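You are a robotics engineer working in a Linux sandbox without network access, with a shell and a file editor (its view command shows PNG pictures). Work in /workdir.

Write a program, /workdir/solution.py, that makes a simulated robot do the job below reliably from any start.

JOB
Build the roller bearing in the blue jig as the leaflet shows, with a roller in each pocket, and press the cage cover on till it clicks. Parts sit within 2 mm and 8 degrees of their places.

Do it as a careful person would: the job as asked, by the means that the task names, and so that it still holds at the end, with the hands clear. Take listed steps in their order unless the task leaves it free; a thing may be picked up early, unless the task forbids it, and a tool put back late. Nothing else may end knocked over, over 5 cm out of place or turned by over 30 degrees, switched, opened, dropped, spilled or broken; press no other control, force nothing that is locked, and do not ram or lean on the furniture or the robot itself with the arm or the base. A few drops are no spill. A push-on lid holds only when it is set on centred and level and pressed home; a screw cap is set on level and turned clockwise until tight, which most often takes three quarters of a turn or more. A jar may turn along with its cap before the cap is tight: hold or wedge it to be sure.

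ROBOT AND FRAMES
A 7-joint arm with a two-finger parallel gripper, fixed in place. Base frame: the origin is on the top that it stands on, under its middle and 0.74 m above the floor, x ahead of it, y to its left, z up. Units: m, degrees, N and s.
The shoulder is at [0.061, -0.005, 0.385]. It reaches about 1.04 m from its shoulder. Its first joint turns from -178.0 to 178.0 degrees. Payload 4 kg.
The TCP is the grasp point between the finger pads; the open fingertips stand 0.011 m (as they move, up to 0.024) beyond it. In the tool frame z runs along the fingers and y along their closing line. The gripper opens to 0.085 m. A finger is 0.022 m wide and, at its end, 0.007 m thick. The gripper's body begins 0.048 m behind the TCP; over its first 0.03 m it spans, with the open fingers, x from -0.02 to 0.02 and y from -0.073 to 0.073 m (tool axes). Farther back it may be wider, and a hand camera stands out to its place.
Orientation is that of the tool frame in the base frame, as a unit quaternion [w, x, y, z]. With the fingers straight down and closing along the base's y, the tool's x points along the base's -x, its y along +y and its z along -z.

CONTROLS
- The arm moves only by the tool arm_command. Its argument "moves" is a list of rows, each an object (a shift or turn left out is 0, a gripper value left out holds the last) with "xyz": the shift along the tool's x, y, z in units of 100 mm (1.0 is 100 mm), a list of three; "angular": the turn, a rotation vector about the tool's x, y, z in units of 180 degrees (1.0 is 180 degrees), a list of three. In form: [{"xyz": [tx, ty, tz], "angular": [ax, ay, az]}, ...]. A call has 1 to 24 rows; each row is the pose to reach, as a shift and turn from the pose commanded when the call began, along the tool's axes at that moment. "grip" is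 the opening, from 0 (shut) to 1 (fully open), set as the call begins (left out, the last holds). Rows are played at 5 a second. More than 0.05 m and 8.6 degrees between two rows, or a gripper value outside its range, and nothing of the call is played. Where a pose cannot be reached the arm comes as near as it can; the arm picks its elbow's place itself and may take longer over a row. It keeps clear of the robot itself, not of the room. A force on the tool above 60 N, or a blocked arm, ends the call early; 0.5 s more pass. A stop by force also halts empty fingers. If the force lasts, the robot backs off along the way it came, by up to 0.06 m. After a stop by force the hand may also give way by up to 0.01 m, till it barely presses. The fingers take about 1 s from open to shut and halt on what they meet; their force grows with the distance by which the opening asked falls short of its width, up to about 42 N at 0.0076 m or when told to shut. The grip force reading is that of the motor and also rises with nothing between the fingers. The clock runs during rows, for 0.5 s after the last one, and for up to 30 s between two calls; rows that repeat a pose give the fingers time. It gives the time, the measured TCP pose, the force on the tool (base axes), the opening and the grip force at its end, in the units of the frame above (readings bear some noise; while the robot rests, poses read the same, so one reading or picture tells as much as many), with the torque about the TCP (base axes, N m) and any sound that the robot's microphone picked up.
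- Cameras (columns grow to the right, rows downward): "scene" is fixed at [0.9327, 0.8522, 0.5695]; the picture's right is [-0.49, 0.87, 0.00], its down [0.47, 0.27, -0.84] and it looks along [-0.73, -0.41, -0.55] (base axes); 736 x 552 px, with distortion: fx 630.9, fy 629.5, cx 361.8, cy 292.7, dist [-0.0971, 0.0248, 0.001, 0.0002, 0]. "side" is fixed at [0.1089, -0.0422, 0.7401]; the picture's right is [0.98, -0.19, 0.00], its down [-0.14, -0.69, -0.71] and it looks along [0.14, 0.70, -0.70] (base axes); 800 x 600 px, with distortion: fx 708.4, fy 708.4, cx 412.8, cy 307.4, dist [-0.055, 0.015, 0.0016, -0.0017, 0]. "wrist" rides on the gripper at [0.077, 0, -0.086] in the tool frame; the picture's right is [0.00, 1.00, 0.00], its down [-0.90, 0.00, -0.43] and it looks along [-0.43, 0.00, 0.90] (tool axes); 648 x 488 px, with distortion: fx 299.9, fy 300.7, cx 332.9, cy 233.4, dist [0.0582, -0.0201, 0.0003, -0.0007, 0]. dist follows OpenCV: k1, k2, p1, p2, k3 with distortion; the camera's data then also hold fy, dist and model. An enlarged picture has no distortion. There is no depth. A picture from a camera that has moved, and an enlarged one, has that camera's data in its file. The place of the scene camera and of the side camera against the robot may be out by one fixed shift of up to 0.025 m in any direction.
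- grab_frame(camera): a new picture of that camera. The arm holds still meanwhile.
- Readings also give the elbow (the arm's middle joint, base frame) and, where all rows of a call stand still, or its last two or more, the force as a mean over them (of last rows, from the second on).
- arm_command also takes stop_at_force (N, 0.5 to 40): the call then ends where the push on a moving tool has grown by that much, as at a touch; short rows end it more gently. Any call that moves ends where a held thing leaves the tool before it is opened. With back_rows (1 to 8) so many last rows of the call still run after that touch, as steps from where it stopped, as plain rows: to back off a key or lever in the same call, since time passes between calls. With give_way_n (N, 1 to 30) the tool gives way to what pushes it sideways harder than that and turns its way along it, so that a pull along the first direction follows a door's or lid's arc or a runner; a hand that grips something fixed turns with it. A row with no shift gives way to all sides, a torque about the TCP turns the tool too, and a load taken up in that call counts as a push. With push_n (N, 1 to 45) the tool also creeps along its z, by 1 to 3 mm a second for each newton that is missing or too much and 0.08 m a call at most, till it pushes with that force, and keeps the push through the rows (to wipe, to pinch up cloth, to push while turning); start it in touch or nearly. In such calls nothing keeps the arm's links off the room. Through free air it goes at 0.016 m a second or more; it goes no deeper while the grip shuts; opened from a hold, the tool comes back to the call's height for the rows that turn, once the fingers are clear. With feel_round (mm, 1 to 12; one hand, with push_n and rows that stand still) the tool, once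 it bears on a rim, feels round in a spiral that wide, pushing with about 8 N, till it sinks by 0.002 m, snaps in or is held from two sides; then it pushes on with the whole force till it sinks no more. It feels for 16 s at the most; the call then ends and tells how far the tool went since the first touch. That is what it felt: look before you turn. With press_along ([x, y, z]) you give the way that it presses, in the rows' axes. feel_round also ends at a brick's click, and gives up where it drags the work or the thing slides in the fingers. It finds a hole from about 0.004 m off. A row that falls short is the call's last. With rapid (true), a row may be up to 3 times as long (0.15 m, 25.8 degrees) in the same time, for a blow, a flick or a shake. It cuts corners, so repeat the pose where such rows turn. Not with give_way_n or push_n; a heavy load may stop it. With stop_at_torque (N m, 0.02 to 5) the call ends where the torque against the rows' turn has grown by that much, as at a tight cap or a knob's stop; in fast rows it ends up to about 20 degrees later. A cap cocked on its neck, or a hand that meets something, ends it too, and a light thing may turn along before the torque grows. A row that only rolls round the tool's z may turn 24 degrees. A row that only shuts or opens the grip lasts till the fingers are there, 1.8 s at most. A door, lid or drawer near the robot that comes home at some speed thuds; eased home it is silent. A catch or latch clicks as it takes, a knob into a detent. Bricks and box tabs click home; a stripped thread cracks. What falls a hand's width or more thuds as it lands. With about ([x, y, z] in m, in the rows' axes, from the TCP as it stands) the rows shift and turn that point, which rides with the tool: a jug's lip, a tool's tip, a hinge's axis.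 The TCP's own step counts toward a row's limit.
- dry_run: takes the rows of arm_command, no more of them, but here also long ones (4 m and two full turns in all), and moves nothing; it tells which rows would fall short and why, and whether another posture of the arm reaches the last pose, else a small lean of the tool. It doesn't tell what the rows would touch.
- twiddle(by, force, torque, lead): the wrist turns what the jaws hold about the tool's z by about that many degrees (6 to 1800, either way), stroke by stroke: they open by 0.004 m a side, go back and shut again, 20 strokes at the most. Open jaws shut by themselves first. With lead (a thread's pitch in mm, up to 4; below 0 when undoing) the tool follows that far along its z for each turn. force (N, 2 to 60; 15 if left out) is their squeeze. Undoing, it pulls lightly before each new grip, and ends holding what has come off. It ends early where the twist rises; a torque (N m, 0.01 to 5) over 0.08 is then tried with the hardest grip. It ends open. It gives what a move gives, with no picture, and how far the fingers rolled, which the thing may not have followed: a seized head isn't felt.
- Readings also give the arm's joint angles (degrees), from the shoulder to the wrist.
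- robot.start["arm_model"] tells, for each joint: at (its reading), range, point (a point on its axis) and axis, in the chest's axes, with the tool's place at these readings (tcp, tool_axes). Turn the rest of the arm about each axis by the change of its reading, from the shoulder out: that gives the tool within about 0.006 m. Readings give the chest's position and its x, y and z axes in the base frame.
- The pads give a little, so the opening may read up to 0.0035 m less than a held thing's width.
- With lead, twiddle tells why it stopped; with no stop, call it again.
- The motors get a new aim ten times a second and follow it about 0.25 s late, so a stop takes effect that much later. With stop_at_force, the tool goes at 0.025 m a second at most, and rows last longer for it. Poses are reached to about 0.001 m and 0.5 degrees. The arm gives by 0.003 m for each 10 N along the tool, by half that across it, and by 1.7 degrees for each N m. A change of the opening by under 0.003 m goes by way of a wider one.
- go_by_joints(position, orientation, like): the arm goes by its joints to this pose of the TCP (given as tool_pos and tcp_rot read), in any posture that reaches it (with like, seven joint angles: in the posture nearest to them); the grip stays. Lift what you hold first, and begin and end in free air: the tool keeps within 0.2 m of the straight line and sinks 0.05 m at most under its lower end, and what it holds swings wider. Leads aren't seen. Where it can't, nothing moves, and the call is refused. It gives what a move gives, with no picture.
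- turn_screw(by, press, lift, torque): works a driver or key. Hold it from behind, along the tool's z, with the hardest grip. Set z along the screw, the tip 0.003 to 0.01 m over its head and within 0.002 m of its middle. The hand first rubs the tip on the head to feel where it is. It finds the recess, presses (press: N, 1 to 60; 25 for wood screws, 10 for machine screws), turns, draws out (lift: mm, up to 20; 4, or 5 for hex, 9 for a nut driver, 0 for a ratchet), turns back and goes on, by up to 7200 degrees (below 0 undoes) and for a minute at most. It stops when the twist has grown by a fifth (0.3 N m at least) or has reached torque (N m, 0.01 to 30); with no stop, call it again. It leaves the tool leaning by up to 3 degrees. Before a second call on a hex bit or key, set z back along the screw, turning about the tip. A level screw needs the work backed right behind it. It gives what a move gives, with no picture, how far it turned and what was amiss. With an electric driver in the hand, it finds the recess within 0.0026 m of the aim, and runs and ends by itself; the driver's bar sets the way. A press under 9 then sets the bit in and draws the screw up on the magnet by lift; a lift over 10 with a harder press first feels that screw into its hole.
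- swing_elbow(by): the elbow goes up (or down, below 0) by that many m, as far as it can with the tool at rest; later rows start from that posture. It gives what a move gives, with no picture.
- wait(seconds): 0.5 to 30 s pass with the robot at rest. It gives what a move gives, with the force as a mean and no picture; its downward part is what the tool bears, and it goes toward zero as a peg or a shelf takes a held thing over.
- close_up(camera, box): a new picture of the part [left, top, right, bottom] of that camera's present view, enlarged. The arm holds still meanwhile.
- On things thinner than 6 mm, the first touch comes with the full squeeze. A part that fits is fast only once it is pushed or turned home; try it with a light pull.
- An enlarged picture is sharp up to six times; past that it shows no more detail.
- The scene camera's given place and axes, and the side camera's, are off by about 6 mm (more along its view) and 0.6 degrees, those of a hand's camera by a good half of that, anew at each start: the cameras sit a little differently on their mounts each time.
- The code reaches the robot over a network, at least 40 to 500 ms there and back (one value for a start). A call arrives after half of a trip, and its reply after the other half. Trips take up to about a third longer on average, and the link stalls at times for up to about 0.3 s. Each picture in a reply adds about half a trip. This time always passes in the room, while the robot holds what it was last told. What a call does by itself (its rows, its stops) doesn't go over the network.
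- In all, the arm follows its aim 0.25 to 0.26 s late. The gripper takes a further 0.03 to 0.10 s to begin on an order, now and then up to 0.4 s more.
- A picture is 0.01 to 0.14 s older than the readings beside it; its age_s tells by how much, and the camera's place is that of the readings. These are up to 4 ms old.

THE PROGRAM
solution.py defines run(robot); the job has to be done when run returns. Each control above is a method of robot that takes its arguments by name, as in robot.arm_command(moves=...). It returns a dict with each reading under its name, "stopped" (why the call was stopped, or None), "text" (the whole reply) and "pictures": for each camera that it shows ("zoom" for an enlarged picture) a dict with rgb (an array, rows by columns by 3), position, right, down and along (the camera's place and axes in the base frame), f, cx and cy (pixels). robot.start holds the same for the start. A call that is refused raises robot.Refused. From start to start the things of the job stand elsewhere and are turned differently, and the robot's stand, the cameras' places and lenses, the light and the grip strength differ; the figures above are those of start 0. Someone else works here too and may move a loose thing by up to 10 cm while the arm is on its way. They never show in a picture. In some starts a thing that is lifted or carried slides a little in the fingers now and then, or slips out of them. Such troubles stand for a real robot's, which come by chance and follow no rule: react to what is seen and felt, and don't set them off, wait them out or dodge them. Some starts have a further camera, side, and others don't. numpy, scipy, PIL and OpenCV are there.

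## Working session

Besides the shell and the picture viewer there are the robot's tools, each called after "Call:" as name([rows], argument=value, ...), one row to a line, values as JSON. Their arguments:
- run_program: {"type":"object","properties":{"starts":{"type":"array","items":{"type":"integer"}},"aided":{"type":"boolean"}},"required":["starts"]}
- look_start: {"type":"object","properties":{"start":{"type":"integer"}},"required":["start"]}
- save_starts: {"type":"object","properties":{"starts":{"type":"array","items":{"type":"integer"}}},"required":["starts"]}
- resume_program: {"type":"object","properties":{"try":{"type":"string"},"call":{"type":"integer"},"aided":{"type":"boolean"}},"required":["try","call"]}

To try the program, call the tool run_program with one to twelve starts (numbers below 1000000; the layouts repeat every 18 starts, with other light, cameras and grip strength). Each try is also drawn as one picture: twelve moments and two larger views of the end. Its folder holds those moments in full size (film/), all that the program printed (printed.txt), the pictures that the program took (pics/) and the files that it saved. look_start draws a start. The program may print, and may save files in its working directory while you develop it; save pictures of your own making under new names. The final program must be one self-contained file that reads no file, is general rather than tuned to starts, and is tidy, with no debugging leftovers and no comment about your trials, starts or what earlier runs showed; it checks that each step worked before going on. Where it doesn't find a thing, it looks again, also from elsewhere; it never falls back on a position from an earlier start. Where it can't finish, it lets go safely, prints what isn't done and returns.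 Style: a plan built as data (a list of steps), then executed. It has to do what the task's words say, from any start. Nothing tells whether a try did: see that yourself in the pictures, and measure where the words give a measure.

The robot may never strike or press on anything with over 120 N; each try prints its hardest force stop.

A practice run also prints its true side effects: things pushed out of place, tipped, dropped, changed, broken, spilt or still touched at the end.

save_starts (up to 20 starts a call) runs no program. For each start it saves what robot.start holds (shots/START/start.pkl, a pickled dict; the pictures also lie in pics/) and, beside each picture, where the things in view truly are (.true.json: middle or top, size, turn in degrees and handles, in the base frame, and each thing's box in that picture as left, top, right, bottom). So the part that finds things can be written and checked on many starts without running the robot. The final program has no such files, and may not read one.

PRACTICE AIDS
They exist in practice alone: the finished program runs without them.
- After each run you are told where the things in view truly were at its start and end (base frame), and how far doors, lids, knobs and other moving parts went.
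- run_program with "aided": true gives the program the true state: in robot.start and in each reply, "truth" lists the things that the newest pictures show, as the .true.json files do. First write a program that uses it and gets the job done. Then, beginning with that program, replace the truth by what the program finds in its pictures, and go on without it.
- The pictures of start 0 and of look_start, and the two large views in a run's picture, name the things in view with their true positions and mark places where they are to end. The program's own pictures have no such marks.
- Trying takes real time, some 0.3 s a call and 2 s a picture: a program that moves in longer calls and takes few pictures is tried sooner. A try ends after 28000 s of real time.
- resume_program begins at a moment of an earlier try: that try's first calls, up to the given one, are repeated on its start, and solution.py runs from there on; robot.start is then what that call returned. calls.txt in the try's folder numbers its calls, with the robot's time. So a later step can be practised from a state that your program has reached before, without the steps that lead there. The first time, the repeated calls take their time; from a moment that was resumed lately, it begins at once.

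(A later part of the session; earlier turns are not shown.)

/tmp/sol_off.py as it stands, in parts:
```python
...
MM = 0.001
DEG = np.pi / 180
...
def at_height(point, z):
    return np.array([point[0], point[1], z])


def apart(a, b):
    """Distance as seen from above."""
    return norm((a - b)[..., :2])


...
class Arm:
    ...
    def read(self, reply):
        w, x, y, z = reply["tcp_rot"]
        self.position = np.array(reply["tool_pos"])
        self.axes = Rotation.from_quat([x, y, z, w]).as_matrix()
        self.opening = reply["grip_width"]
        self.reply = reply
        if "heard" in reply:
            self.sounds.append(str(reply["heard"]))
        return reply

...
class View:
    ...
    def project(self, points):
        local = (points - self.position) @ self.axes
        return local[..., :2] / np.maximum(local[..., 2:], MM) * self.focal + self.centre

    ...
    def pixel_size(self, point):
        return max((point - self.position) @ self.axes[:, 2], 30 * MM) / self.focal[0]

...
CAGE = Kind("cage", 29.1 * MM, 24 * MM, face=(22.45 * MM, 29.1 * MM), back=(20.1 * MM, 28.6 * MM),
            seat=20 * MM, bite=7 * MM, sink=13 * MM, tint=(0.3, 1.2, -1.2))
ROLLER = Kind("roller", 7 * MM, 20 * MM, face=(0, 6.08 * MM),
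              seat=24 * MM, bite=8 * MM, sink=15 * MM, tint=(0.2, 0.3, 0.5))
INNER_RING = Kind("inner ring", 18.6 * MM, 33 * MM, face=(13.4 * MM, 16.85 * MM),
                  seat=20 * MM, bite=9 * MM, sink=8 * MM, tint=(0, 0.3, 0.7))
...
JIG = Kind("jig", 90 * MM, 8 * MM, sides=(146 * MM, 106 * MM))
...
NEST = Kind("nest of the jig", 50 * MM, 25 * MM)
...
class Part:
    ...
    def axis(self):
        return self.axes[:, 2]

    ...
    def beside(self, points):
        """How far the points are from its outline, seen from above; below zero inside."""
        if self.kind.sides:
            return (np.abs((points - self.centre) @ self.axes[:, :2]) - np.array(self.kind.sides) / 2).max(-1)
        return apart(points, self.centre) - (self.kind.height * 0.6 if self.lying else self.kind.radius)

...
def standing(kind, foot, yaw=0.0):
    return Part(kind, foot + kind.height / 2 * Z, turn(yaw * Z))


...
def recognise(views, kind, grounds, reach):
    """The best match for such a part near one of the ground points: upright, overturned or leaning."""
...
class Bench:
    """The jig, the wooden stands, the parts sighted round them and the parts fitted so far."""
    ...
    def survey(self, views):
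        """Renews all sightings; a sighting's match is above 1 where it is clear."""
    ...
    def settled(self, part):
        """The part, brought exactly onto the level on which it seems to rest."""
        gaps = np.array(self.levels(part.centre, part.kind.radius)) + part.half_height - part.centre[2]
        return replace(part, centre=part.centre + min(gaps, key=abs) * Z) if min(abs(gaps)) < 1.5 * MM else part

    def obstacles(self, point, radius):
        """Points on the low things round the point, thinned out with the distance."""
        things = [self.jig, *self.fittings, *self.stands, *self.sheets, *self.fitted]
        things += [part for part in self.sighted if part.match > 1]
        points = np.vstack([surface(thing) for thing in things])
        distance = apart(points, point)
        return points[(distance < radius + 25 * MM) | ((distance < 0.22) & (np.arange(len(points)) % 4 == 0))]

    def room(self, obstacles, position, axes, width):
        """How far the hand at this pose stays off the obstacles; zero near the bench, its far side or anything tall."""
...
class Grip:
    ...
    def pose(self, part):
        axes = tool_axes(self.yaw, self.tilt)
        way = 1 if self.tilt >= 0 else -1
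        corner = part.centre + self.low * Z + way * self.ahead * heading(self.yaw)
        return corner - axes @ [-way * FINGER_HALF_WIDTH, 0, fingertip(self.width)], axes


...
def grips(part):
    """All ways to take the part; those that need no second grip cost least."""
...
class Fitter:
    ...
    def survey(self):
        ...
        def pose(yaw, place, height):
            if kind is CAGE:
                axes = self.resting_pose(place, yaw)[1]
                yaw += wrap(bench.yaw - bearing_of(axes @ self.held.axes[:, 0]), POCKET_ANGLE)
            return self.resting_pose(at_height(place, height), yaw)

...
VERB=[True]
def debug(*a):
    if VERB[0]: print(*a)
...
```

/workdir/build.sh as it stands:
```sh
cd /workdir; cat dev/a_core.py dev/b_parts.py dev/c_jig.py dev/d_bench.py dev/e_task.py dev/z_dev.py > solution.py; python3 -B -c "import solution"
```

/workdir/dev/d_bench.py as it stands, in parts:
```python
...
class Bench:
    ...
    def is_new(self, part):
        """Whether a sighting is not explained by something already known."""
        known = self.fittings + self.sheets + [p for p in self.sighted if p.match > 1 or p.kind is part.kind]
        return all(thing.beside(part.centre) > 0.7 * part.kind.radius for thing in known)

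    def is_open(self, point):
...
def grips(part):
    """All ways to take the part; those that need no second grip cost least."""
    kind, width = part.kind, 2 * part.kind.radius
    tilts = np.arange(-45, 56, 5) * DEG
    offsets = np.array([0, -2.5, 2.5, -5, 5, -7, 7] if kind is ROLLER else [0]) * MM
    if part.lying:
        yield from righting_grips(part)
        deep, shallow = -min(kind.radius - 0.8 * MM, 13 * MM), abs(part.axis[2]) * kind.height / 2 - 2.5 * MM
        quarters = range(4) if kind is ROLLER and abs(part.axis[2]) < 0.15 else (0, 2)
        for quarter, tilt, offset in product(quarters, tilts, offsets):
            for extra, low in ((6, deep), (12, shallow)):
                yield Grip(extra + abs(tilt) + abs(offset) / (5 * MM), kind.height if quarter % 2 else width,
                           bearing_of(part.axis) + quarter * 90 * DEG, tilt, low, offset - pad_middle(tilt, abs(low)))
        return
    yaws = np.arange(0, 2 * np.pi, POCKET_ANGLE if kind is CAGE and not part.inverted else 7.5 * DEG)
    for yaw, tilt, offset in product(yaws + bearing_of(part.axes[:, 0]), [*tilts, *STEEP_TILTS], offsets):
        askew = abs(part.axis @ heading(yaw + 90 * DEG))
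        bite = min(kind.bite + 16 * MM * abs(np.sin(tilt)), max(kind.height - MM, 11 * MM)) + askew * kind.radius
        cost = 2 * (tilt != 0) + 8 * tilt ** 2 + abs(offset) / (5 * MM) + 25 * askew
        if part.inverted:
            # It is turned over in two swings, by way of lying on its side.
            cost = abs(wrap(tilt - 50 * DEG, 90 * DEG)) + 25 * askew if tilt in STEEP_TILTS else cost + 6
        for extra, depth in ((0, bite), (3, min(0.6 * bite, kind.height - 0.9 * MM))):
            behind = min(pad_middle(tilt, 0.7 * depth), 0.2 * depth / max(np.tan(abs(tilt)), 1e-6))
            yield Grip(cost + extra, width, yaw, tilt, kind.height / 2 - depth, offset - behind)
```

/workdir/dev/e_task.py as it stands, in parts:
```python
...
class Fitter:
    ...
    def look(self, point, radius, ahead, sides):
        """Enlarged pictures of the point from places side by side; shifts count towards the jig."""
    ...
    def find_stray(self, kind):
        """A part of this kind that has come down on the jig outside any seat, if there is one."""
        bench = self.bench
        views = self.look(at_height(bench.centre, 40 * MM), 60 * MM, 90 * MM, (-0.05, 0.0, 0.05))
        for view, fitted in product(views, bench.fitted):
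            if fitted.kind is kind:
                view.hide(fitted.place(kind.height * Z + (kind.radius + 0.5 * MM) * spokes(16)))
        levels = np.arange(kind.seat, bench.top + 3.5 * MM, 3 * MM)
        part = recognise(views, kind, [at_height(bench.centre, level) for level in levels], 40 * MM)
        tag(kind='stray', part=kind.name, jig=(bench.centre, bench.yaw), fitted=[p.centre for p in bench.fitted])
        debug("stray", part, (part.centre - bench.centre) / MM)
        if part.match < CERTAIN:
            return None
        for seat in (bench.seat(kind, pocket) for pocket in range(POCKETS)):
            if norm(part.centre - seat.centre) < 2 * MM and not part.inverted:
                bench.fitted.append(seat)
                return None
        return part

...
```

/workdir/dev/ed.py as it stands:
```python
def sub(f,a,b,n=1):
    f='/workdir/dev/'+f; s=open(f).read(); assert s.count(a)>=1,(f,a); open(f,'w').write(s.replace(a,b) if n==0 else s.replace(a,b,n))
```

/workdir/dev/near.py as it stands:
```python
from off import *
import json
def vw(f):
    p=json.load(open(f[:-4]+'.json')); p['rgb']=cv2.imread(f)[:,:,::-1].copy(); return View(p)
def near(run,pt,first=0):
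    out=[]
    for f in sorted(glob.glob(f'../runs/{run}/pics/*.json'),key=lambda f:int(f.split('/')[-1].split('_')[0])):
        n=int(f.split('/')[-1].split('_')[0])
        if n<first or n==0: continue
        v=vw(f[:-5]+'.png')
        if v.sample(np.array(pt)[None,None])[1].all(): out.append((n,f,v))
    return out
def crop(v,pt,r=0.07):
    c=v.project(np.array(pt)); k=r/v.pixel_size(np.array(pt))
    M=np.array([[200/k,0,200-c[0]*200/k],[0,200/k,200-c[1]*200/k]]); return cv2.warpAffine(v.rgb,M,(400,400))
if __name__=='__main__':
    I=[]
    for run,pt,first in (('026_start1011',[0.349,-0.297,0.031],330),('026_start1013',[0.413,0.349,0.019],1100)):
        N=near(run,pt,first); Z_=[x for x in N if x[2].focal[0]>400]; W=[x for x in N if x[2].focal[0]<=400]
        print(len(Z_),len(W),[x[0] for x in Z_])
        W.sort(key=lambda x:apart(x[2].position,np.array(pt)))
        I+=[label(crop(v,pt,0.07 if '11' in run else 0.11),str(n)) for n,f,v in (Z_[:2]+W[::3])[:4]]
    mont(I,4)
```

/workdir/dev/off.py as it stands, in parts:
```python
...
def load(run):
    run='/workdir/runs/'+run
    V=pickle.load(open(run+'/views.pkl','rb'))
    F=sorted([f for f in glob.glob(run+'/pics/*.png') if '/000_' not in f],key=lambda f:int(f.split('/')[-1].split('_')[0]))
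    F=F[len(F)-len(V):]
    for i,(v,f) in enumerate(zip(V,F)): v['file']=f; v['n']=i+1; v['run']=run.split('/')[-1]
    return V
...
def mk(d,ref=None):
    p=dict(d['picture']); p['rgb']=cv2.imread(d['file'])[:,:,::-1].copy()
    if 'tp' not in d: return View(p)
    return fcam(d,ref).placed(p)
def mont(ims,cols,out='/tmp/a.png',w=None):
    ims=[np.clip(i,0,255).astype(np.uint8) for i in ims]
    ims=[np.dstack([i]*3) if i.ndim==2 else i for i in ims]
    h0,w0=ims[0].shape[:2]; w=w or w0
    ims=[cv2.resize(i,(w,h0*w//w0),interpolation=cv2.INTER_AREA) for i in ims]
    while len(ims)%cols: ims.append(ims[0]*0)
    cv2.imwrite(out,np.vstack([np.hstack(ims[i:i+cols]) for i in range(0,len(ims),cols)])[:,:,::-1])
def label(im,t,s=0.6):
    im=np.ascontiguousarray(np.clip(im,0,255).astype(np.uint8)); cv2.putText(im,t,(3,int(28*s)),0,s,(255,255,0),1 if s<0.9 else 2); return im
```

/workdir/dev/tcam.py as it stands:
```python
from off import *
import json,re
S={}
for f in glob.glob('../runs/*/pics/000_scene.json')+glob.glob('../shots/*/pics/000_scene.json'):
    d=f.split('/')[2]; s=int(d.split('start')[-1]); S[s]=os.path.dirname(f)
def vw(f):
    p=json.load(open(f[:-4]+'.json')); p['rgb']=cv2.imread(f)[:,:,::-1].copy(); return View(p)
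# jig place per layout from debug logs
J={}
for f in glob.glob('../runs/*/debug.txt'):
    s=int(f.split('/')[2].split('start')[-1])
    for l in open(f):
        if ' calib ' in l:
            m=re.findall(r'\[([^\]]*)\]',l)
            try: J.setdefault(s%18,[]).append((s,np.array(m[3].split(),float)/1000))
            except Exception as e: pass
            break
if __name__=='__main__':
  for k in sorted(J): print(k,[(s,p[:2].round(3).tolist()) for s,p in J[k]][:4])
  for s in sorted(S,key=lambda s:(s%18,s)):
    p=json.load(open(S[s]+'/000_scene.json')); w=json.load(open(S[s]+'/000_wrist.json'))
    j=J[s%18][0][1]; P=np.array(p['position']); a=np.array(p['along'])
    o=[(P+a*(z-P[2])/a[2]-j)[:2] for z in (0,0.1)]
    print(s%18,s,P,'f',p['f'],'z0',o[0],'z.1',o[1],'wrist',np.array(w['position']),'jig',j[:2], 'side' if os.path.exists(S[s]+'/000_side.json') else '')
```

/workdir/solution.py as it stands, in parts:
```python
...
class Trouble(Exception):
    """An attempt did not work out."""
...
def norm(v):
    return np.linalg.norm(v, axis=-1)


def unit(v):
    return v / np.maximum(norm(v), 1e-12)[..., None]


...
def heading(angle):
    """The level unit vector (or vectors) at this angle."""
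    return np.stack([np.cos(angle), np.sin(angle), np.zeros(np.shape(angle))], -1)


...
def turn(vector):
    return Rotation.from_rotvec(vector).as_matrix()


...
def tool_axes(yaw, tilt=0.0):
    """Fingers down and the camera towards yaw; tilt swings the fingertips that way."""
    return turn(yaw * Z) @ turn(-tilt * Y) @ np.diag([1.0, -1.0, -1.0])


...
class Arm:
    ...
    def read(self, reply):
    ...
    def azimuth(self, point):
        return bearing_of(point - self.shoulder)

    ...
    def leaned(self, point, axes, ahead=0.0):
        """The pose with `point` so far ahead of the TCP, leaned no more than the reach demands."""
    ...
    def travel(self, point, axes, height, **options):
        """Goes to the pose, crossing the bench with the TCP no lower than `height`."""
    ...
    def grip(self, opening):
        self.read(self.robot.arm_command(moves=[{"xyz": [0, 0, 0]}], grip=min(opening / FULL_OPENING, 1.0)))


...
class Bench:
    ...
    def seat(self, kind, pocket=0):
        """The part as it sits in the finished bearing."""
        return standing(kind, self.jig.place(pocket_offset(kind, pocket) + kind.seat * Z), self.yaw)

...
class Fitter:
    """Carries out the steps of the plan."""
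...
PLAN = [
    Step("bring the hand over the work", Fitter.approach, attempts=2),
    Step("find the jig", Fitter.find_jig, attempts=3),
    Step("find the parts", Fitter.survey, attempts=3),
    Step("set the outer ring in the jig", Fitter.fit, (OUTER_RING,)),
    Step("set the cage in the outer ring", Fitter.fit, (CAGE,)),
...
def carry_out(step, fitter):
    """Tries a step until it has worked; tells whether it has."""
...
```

```bash
cd /workdir/dev && cat > t1011.py <<'E'
from near import *
def pics(run,a,b): return [vw(f) for f in sorted(glob.glob(f'../runs/{run}/pics/*.png'),key=lambda f:int(f.split('/')[-1].split('_')[0])) if a<=int(f.split('/')[-1].split('_')[0])<=b]
VERB[0]=False
V=[v for v in pics('026_start1011',391,448) if v.focal[0]<400]; print(len(V))
b=Bench(standing(JIG,np.array([.35,-.233,0]),0))
pt=np.array([0.349,-0.297,0.031])
o=Bench.is_new
def spy(s,p):
    r=o(s,p)
    if p.kind is CAGE and apart(p.centre,pt)<0.05: print(p.centre/MM,round(p.match,2),r,round(s.fittings[0].beside(p.centre)/MM))
    return r
Bench.is_new=spy
b.survey(V)
print([(p.kind.name,round(p.match,2),(p.foot/MM).round().tolist()) for p in b.sighted if apart(p.centre,pt)<0.07 or p.kind is CAGE])
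V=[v for v in pics('026_start1013',1100,1163) if v.focal[0]<400][-16:]
b=Bench(standing(JIG,np.array([.5,.217,0]),0)); b.survey(V)
s=[p for p in b.sighted if p.kind is INNER_RING][0]; print(s.centre,s.match)
part=recognise(pics('026_start1013',1164,1167),INNER_RING,[at_height(s.centre,0)],0.015); print(part.centre,part.axis,part.match)
b.sighted=[p for p in b.sighted if p is not s and part.beside(p.centre)>0]
pickle.dump((b,part),open('/tmp/b1013.pkl','wb'))
print('sheet gap',b.sheets[0].beside(part.centre))
ob=b.obstacles(part.centre,part.kind.radius)
print(sorted([(round(b.room(ob,*g.pose(b.settled(part)),g.width)/MM,1),round(g.yaw/DEG),round(g.tilt/DEG)) for g in grips(part)])[-3:])
E
python3 t1011.py
```

```text
16
[ 348.5 -293.    20. ] 0.7 False 10
[ 366.5 -291.5   20. ] 0.67 False 11
[ 347. -290.   12.] 0.61 False 7
[]
[0.42 0.35 0.02] 0.7231296355159305
[0.41 0.35 0.02] [-1.    0.08  0.  ] 0.46725988
sheet gap 0.032199292425768106
[(0.0, 356, 54), (0.0, 356, 55), (0.0, 356, 55)]
```

```bash
cd /workdir/dev && python3 - <<'E'
from ed import sub
sub('d_bench.py','''        known = self.fittings + self.sheets + [p for p in self.sighted if p.match > 1 or p.kind is part.kind]
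        return all(thing.beside(part.centre) > 0.7 * part.kind.radius for thing in known)
''','''        others = [other for other in self.sighted if other.match > 1 or other.kind is part.kind]
        return (all(thing.beside(part.centre) > 4 * MM for thing in self.fittings + self.sheets)
                and all(other.beside(part.centre) > 0.7 * part.kind.radius for other in others))
''')
sub('d_bench.py','''        quarters = range(4) if kind is ROLLER and abs(part.axis[2]) < 0.15 else (0, 2)
        for quarter, tilt, offset in product(quarters, tilts, offsets):
            for extra, low in ((6, deep), (12, shallow)):
''','''        quarters = range(4) if abs(part.axis[2]) < 0.15 else (0, 2)
        for quarter, tilt, offset in product(quarters, tilts, offsets):
            for extra, low in ((6, deep), (12, shallow)):
                # A ring that is taken by its ends is held at its upper wall.
                low = max(low, kind.radius - 20 * MM) if quarter % 2 else low
''')
sub('e_task.py','''self.look(at_height(bench.centre, 40 * MM), 60 * MM, 90 * MM, (-0.05, 0.0, 0.05))''','''self.look(at_height(bench.centre, 40 * MM), 55 * MM + kind.radius, 90 * MM, (-0.05, 0.0, 0.05))''')
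sub('e_task.py','''for level in levels], 40 * MM)''','''for level in levels], NEST.radius)''')
E
cat exp1.txt; python3 - <<'E'
from off import *
from tcam import J
b,part=pickle.load(open('/tmp/b1013.pkl','rb'))
part=replace(part,kind=INNER_RING)
ob=b.obstacles(part.centre,part.kind.radius)
print(sorted([(round(b.room(ob,*g.pose(b.settled(part)),g.width)/MM,1),round(g.yaw/DEG),round(g.tilt/DEG)) for g in grips(part)])[-3:])
out=[]
for f in sorted(glob.glob('../runs/*/log.pkl')):
    r=f.split('/')[2]
    if r[:3] in ('013','016','024') or int(r[:3])<8: continue
    L=pickle.load(open(f,'rb')); j=J[int(r.split('start')[1])%18][0][1]
    for i,(n,k,x) in enumerate(L):
        if x.get('stopped') and 'left the tool' in x['stopped']:
            prev=[y for _,_,y in L[:i] if 'tool_pos' in y][-1]
            out.append((round(prev['grip_width']/MM),round(apart(np.array(x['tool_pos']),j)/MM),round(x['tool_pos'][2]/MM)))
print(len(out),sorted(out))
E
```

```text
def run(robot):
    global grips
    f = Fitter(robot); f.find_jig(); f.survey(); arm = f.arm
    normal, stand = grips, Fitter.can_stand
    def shots(p):
        for c in ('scene', 'side'):
            if c in robot.start['pictures']:
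                v = View(robot.start['pictures'][c]); u = v.project(p)
                try: robot.close_up(camera=c, box=[int(u[0] - 60), int(u[1] - 45), int(u[0] + 60), int(u[1] + 45)]); tag(kind='shot')
                except robot.Refused: pass
    def steep(p):
        if p.lying: return righting_grips(replace(p, axes=p.axes @ turn(np.pi * Y)))
        return [replace(g, cost=abs(wrap(g.tilt - 50 * DEG, 90 * DEG)) + 100 * g.low) for g in normal(p) if g.tilt in STEEP_TILTS]
    mode = int(robot.start['tool_pos'][1] > 0)
    for kind in (CAGE, OUTER_RING, INNER_RING, COVER):
        try:
            p = f.find(kind); grips = steep
            f.take(p)
            if kind is COVER:
                for roll in (-120, -40, 40, 120):
                    arm.travel(*arm.leaned(at_height(f.bench.centre, 0.16), tool_axes(arm.azimuth(f.bench.centre) + roll * DEG, 0)), 0.16); shots(arm.position)
                f.put_back(); continue
            Fitter.can_stand = lambda s: False
            s = f.park(); p = f.examine(s) or s
            if kind is OUTER_RING or (kind is CAGE and mode):
                f.take(p); Fitter.can_stand = lambda s: True
                s = f.park(); p = f.examine(s) or s
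            f.bench.sighted.append(replace(p, match=2))
        except Trouble as e:
            debug('TROUBLE', e); f.let_go()
        finally:
            grips, Fitter.can_stand = normal, stand
    for step in PLAN[1:4] + PLAN[12:]:
        carry_out(replace(step, attempts=2), f)
[(np.float64(31.8), 446, 45), (np.float64(32.3), 446, 50), (np.float64(32.3), 446, 50)]
34 [(5, 67, 83), (6, 69, 75), (6, 124, 53), (6, 145, 74), (7, 148, 58), (14, 26, 98), (14, 37, 111), (14, 105, 180), (14, 121, 73), (14, 139, 74), (14, 220, 62), (28, 0, 83), (28, 0, 83), (28, 1, 83), (29, 1, 83), (31, 0, 76), (37, 1, 106), (37, 4, 109), (43, 0, 74), (43, 0, 74), (43, 1, 76), (44, 2, 73), (50, 317, 178), (57, 4, 75), (57, 188, 70), (58, 1, 87), (58, 4, 90), (58, 212, 110), (58, 220, 110), (58, 378, 58), (58, 399, 50), (58, 399, 61), (68, 410, 38), (80, 3, 90)]
```

```bash
cd /workdir && cat > dev/exp6.txt <<'E'

# ---- experiment: deliberate drops
_insert = Fitter.insert
_drops = {}
_rng = []
def _insert2(self, seat, mouth):
    arm, kind = self.arm, seat.kind
    if not _rng: _rng.append(np.random.default_rng(int(abs(self.robot.start['tool_pos'][0]) * 1e4) + SEED))
    rng = _rng[0]; n = _drops.get(self.offered, 0); _drops[self.offered] = n + 1
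    if n >= (1 if kind is ROLLER else 2) or (kind is ROLLER and rng.random() < 0.25):
        return _insert(self, seat, mouth)
    c = self.bench.centre; way = at_height(arm.aim - c, 0)
    r = min(norm(way), rng.uniform(0.024 if kind is ROLLER else 0, 0.12)) if rng.random() < 0.7 else rng.uniform(0.03, max(norm(way), 0.04))
    p = at_height(c + r * unit(way), rng.uniform(0.095, 0.115))
    axes = turn(rng.uniform(0, 12) * DEG * heading(rng.uniform(0, 7))) @ tool_axes(arm.azimuth(p) + rng.uniform(-1.5, 1.5))
    if kind is not ROLLER and r > 0.08 and rng.random() < 0.5: axes = tool_axes(arm.azimuth(p), rng.uniform(15, 40) * DEG); p = p + 0.02 * Z
    arm.travel(*arm.leaned(p, axes), 0.125, exact=False)
    debug("DROP", kind.name, r / MM, p / MM)
    arm.grip(self.width + 12 * MM); arm.read(self.robot.wait(seconds=1)); arm.grip(self.width - 8 * MM)
    raise Trouble("x")
Fitter.insert = _insert2
def _run(robot):
    global print
    real = print; print = lambda *a: None
    f = Fitter(robot); lost = 0; bad = []
    for i, step in enumerate(PLAN):
        if step.arguments[:1] == (ROLLER,) and step.arguments[1] >= 8 - lost: continue
        if not carry_out(step, f):
            bad.append(step.name)
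            if step.arguments[:1] != (ROLLER,): break
            lost = 8
    carry_out(PLAN[-1], f); print = real
    print("failed:", bad)
SEED = 1
E
sh build.sh && cat dev/exp6.txt >> solution.py && python3 -B -c "import solution"
```

```text
(no output)
```

Call:
run_program(starts=[1011,1013,302,304,306,308,312,314], aided=true)

```text
start 1011: the program ran to its end; ended at 3927 s after 2386 calls; force stops 0; side effects: none; picture: runs/027_start1011/film.png
truly, at the start (base frame, m): outer ring middle [0.168, -0.326, 0.014], turned -104.0 degrees; brass cage middle [0.305, -0.363, 0.012], turned -115.0 degrees; steel roller middle [0.628, -0.328, 0.01], turned -96.0 degrees; steel roller middle [0.571, -0.164, 0.01], turned -97.0 degrees; steel roller middle [0.48, -0.186, 0.01], turned 9.0 degrees; steel roller middle [0.29, -0.211, 0.018], turned 67.0 degrees; steel roller middle [0.427, -0.356, 0.01], turned -26.0 degrees; steel roller middle [0.586, -0.105, 0.01], turned -25.0 degrees; steel roller middle [0.779, -0.222, 0.01], turned -83.0 degrees; steel roller middle [0.434, -0.288, 0.01], turned -156.0 degrees; inner ring middle [0.208, -0.076, 0.017], turned 29.0 degrees; bronze cage cover middle [0.727, -0.175, 0.017], turned -2.0 degrees; round die insert middle [-0.07, -0.278, 0.007], turned 0.0 degrees
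truly, at the end (base frame, m): outer ring middle [0.35, -0.233, 0.034], turned -121.0 degrees; brass cage middle [0.35, -0.233, 0.032], turned -45.0 degrees; steel roller middle [0.368, -0.215, 0.034], turned -104.0 degrees; steel roller middle [0.368, -0.252, 0.034], turned 148.0 degrees; steel roller middle [0.331, -0.252, 0.034], turned -169.0 degrees; steel roller middle [0.331, -0.215, 0.034], turned 126.0 degrees; steel roller middle [0.35, -0.259, 0.034], turned 123.0 degrees; steel roller middle [0.376, -0.234, 0.034], turned -9.0 degrees; steel roller middle [0.35, -0.207, 0.034], turned -156.0 degrees; steel roller middle [0.324, -0.233, 0.034], turned -127.0 degrees; inner ring middle [0.35, -0.233, 0.037], turned -93.0 degrees; bronze cage cover middle [0.35, -0.233, 0.047], turned 32.0 degrees; drilled beech board middle [0.563, -0.25, 0.008], turned -4.0 degrees; leaflet middle [0.348, 0.134, 0.133], turned 11.0 degrees
failed: []

start 1013: the program ran to its end; ended at 785 s after 457 calls; force stops 0; side effects: none; picture: runs/027_start1013/film.png
truly, at the start (base frame, m): outer ring middle [0.378, 0.315, 0.014], turned 174.0 degrees; brass cage middle [0.413, 0.097, 0.012], turned 131.0 degrees; steel roller middle [0.703, 0.126, 0.01], turned 151.0 degrees; steel roller middle [0.723, 0.313, 0.01], turned 133.0 degrees; steel roller middle [0.595, 0.225, 0.01], turned 15.0 degrees; steel roller middle [0.693, 0.275, 0.01], turned 113.0 degrees; steel roller middle [0.571, 0.148, 0.01], turned -7.0 degrees; steel roller middle [0.948, 0.142, 0.01], turned -139.0 degrees; steel roller middle [0.905, 0.275, 0.01], turned -88.0 degrees; steel roller middle [0.552, 0.243, 0.018], turned -178.0 degrees; inner ring middle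 [0.39, 0.201, 0.017], turned -150.0 degrees; bronze cage cover middle [0.817, 0.084, 0.017], turned -20.0 degrees; drilled beech board middle [0.71, 0.212, 0.008], turned 0.0 degrees; ribbed beech block middle [0.817, 0.084, 0.007], turned -20.0 degrees
truly, at the end (base frame, m): outer ring middle [0.608, 0.375, 0.04], turned 12.0 degrees; brass cage middle [0.413, 0.097, 0.012], turned 131.0 degrees; steel roller middle [0.703, 0.126, 0.01], turned 151.0 degrees; steel roller middle [0.723, 0.313, 0.01], turned 133.0 degrees; steel roller middle [0.595, 0.225, 0.01], turned 15.0 degrees; steel roller middle [0.693, 0.275, 0.01], turned 113.0 degrees; steel roller middle [0.571, 0.148, 0.01], turned -7.0 degrees; steel roller middle [0.948, 0.142, 0.01], turned -139.0 degrees; steel roller middle [0.905, 0.275, 0.01], turned -88.0 degrees; steel roller middle [0.552, 0.243, 0.018], turned -178.0 degrees; inner ring middle [0.39, 0.201, 0.017], turned -150.0 degrees; bronze cage cover middle [0.817, 0.084, 0.017], turned -20.0 degrees; drilled beech board middle [0.71, 0.212, 0.008], turned 0.0 degrees; leaflet middle [0.564, 0.486, 0.133], turned 3.0 degrees; ribbed beech block middle [0.817, 0.084, 0.007], turned -20.0 degrees
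failed: ['set the outer ring in the jig']

start 302: the simulator could not run this start; take another

start 304: the simulator could not run this start; take another

start 306: the program ran to its end; ended at 4282 s after 2612 calls; force stops 0; side effects: none; picture: runs/027_start306/film.png
truly, at the start (base frame, m): outer ring middle [0.136, 0.333, 0.014], turned -136.0 degrees; brass cage middle [0.047, 0.544, 0.012], turned 118.0 degrees; steel roller middle [0.092, 0.458, 0.01], turned -121.0 degrees; steel roller middle [0.176, 0.392, 0.01], turned 24.0 degrees; steel roller middle [0.226, 0.642, 0.01], turned -65.0 degrees; steel roller middle [0.198, 0.692, 0.01], turned -75.0 degrees; steel roller middle [0.447, 0.564, 0.01], turned 104.0 degrees; steel roller middle [0.416, 0.65, 0.01], turned 90.0 degrees; steel roller middle [0.195, 0.626, 0.007], turned -85.0 degrees; steel roller middle [0.402, 0.798, 0.01], turned 90.0 degrees; inner ring middle [0.007, 0.384, 0.017], turned 150.0 degrees; bronze cage cover middle [0.45, 0.733, 0.017], turned 81.0 degrees; drilled beech board middle [0.383, 0.555, 0.008], turned 71.0 degrees; leaflet middle [-0.08, 0.705, 0.133], turned 58.0 degrees; ribbed beech block middle [0.45, 0.733, 0.007], turned 81.0 degrees
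truly, at the end (base frame, m): 
failed: ['lay the cover on the cage']

start 308: the program ran to its end; ended at 1468 s after 778 calls; force stops 0; side effects: none; picture: runs/027_start308/film.png
truly, at the start (base frame, m): outer ring middle [0.627, 0.338, 0.014], turned 70.0 degrees; brass cage middle [0.335, 0.101, 0.012], turned -57.0 degrees; steel roller middle [0.448, 0.251, 0.018], turned -108.0 degrees; steel roller middle [0.473, 0.335, 0.01], turned 77.0 degrees; steel roller middle [0.474, 0.166, 0.018], turned -107.0 degrees; steel roller middle [0.512, 0.31, 0.01], turned 124.0 degrees; steel roller middle [0.443, 0.32, 0.01], turned -76.0 degrees; steel roller middle [0.411, 0.36, 0.01], turned -128.0 degrees; steel roller middle [0.663, 0.121, 0.01], turned 102.0 degrees; steel roller middle [0.611, 0.137, 0.01], turned 38.0 degrees; inner ring middle [0.375, 0.267, 0.017], turned 13.0 degrees; bronze cage cover middle [0.883, 0.156, 0.017], turned -16.0 degrees; leaflet middle [0.451, 0.516, 0.133], turned -1.0 degrees; bronze guide bush middle [0.087, 0.242, 0.013], turned 0.0 degrees
truly, at the end (base frame, m): outer ring middle [0.5, 0.217, 0.034], turned -57.0 degrees; brass cage middle [0.427, 0.167, 0.018], turned -77.0 degrees; steel roller middle [0.448, 0.251, 0.018], turned -108.0 degrees; steel roller middle [0.473, 0.335, 0.01], turned 77.0 degrees; steel roller middle [0.474, 0.166, 0.018], turned -107.0 degrees; steel roller middle [0.512, 0.31, 0.01], turned 124.0 degrees; steel roller middle [0.443, 0.32, 0.01], turned -76.0 degrees; steel roller middle [0.411, 0.36, 0.01], turned -128.0 degrees; steel roller middle [0.663, 0.121, 0.01], turned 102.0 degrees; steel roller middle [0.611, 0.137, 0.01], turned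 38.0 degrees; inner ring middle [0.375, 0.267, 0.017], turned 13.0 degrees; bronze cage cover middle [0.883, 0.156, 0.017], turned -16.0 degrees; leaflet middle [0.451, 0.516, 0.133], turned -1.0 degrees; drilled beech board middle [0.71, 0.212, 0.008], turned 0.0 degrees; bronze guide bush middle [0.087, 0.242, 0.013], turned 0.0 degrees; round die insert middle [0.08, 0.172, 0.007], turned 0.0 degrees
failed: ['set the cage in the outer ring']

start 312: the simulator could not run this start; take another

start 314: the simulator could not run this start; take another
```

```bash
cd /workdir && cat > dev/drops.sh <<'E'
cd /workdir; for f in runs/$1_*/debug.txt; do echo "== $f"; grep -E "DROP|TROUBLE" $f | grep -v "TROUBLE x" | sed -E 's/^\[([0-9]+)\|(v[0-9]+)\] DROP ([a-z]+)[a-z ]* ([0-9]+)\..*/\3\4/; s/^\[([0-9]+)\|(v[0-9]+)\] TROUBLE (.{0,44}).*/(\2 \3)/' | tr '\n' ' '; echo; done
E
sh dev/drops.sh 027; cd dev; cat > lastv.py <<'E'
from off import *
def crop(v,pt,r=0.07,n=160):
    c=v.project(np.array(pt)); k=r/v.pixel_size(np.array(pt))
    M=np.array([[n/k,0,n-c[0]*n/k],[0,n/k,n-c[1]*n/k]]); return cv2.warpAffine(v.rgb,M,(2*n,2*n))
def lastseen(run,name,upto=None,count=4,r=0.08):
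    V=load(run)[:upto]
    T=[(d,t) for d in V for t in d.get('truth') or [] if t['name']==name]
    t=T[-1][1]; pt=np.array(t['centre']); print(run,T[-1][0]['n'],t['centre'],t['tilt'])
    D=[d for d,u in T if norm(np.array(u['centre'])-pt)<0.003]
    W=sorted([d for d in D if d['picture']['f']<400],key=lambda d:apart(np.array(d['picture']['position']),pt))
    Zm=[d for d in D if d['picture']['f']>400]; Zm.sort(key=lambda d:d.get('kind')!='examine')
    return [label(crop(mk(d),pt,r),str(d['n'])) for d in (Zm[:2]+W[::4])[:count]]
if __name__=='__main__':
    mont(lastseen('027_start1013','outer ring')+lastseen('027_start308','brass cage')+lastseen('027_start306','bronze cage cover'),4)
E
python3 lastv.py
```

```text
== runs/027_start1011/debug.txt
outer170 outer161 (v80 stopped in row 1: the held thing left the to) (v104 the outer ring is no longer where it was ) cage5 roller45 roller81 roller122 roller48 roller218 roller75 (v424 the inner ring has left the fingers ) inner71 (v469 stopped in row 11: the held thing left the t) cage116 cage109 
== runs/027_start1013/debug.txt
outer33 (v51 no outer ring was found ) (v72 no outer ring was found ) (v93 no outer ring was found ) (v114 no outer ring was found ) (v135 no outer ring was found ) 
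== runs/027_start306/debug.txt
outer1 outer51 cage4 roller44 roller84 roller30 roller95 roller118 (v318 the fingers met something beside the roller ) roller89 roller49 inner36 inner36 cage155 cage51 (v536 the pose is out of reach ) (v557 the pose is out of reach ) (v578 the pose is out of reach ) (v601 the pose is out of reach ) 
== runs/027_start308/debug.txt
outer101 outer29 cage103 (v121 stopped in row 4: the arm was blocked (hand ) (v143 stopped in row 6: the arm was blocked (hand ) (v164 the pose is out of reach ) (v185 the pose is out of reach ) (v208 the pose is out of reach ) 
027_start1013 135 [0.608, 0.375, 0.04] 90
027_start308 208 [0.427, 0.167, 0.018] 12
027_start306 484 [0.45, 0.733, 0.017] 0
```

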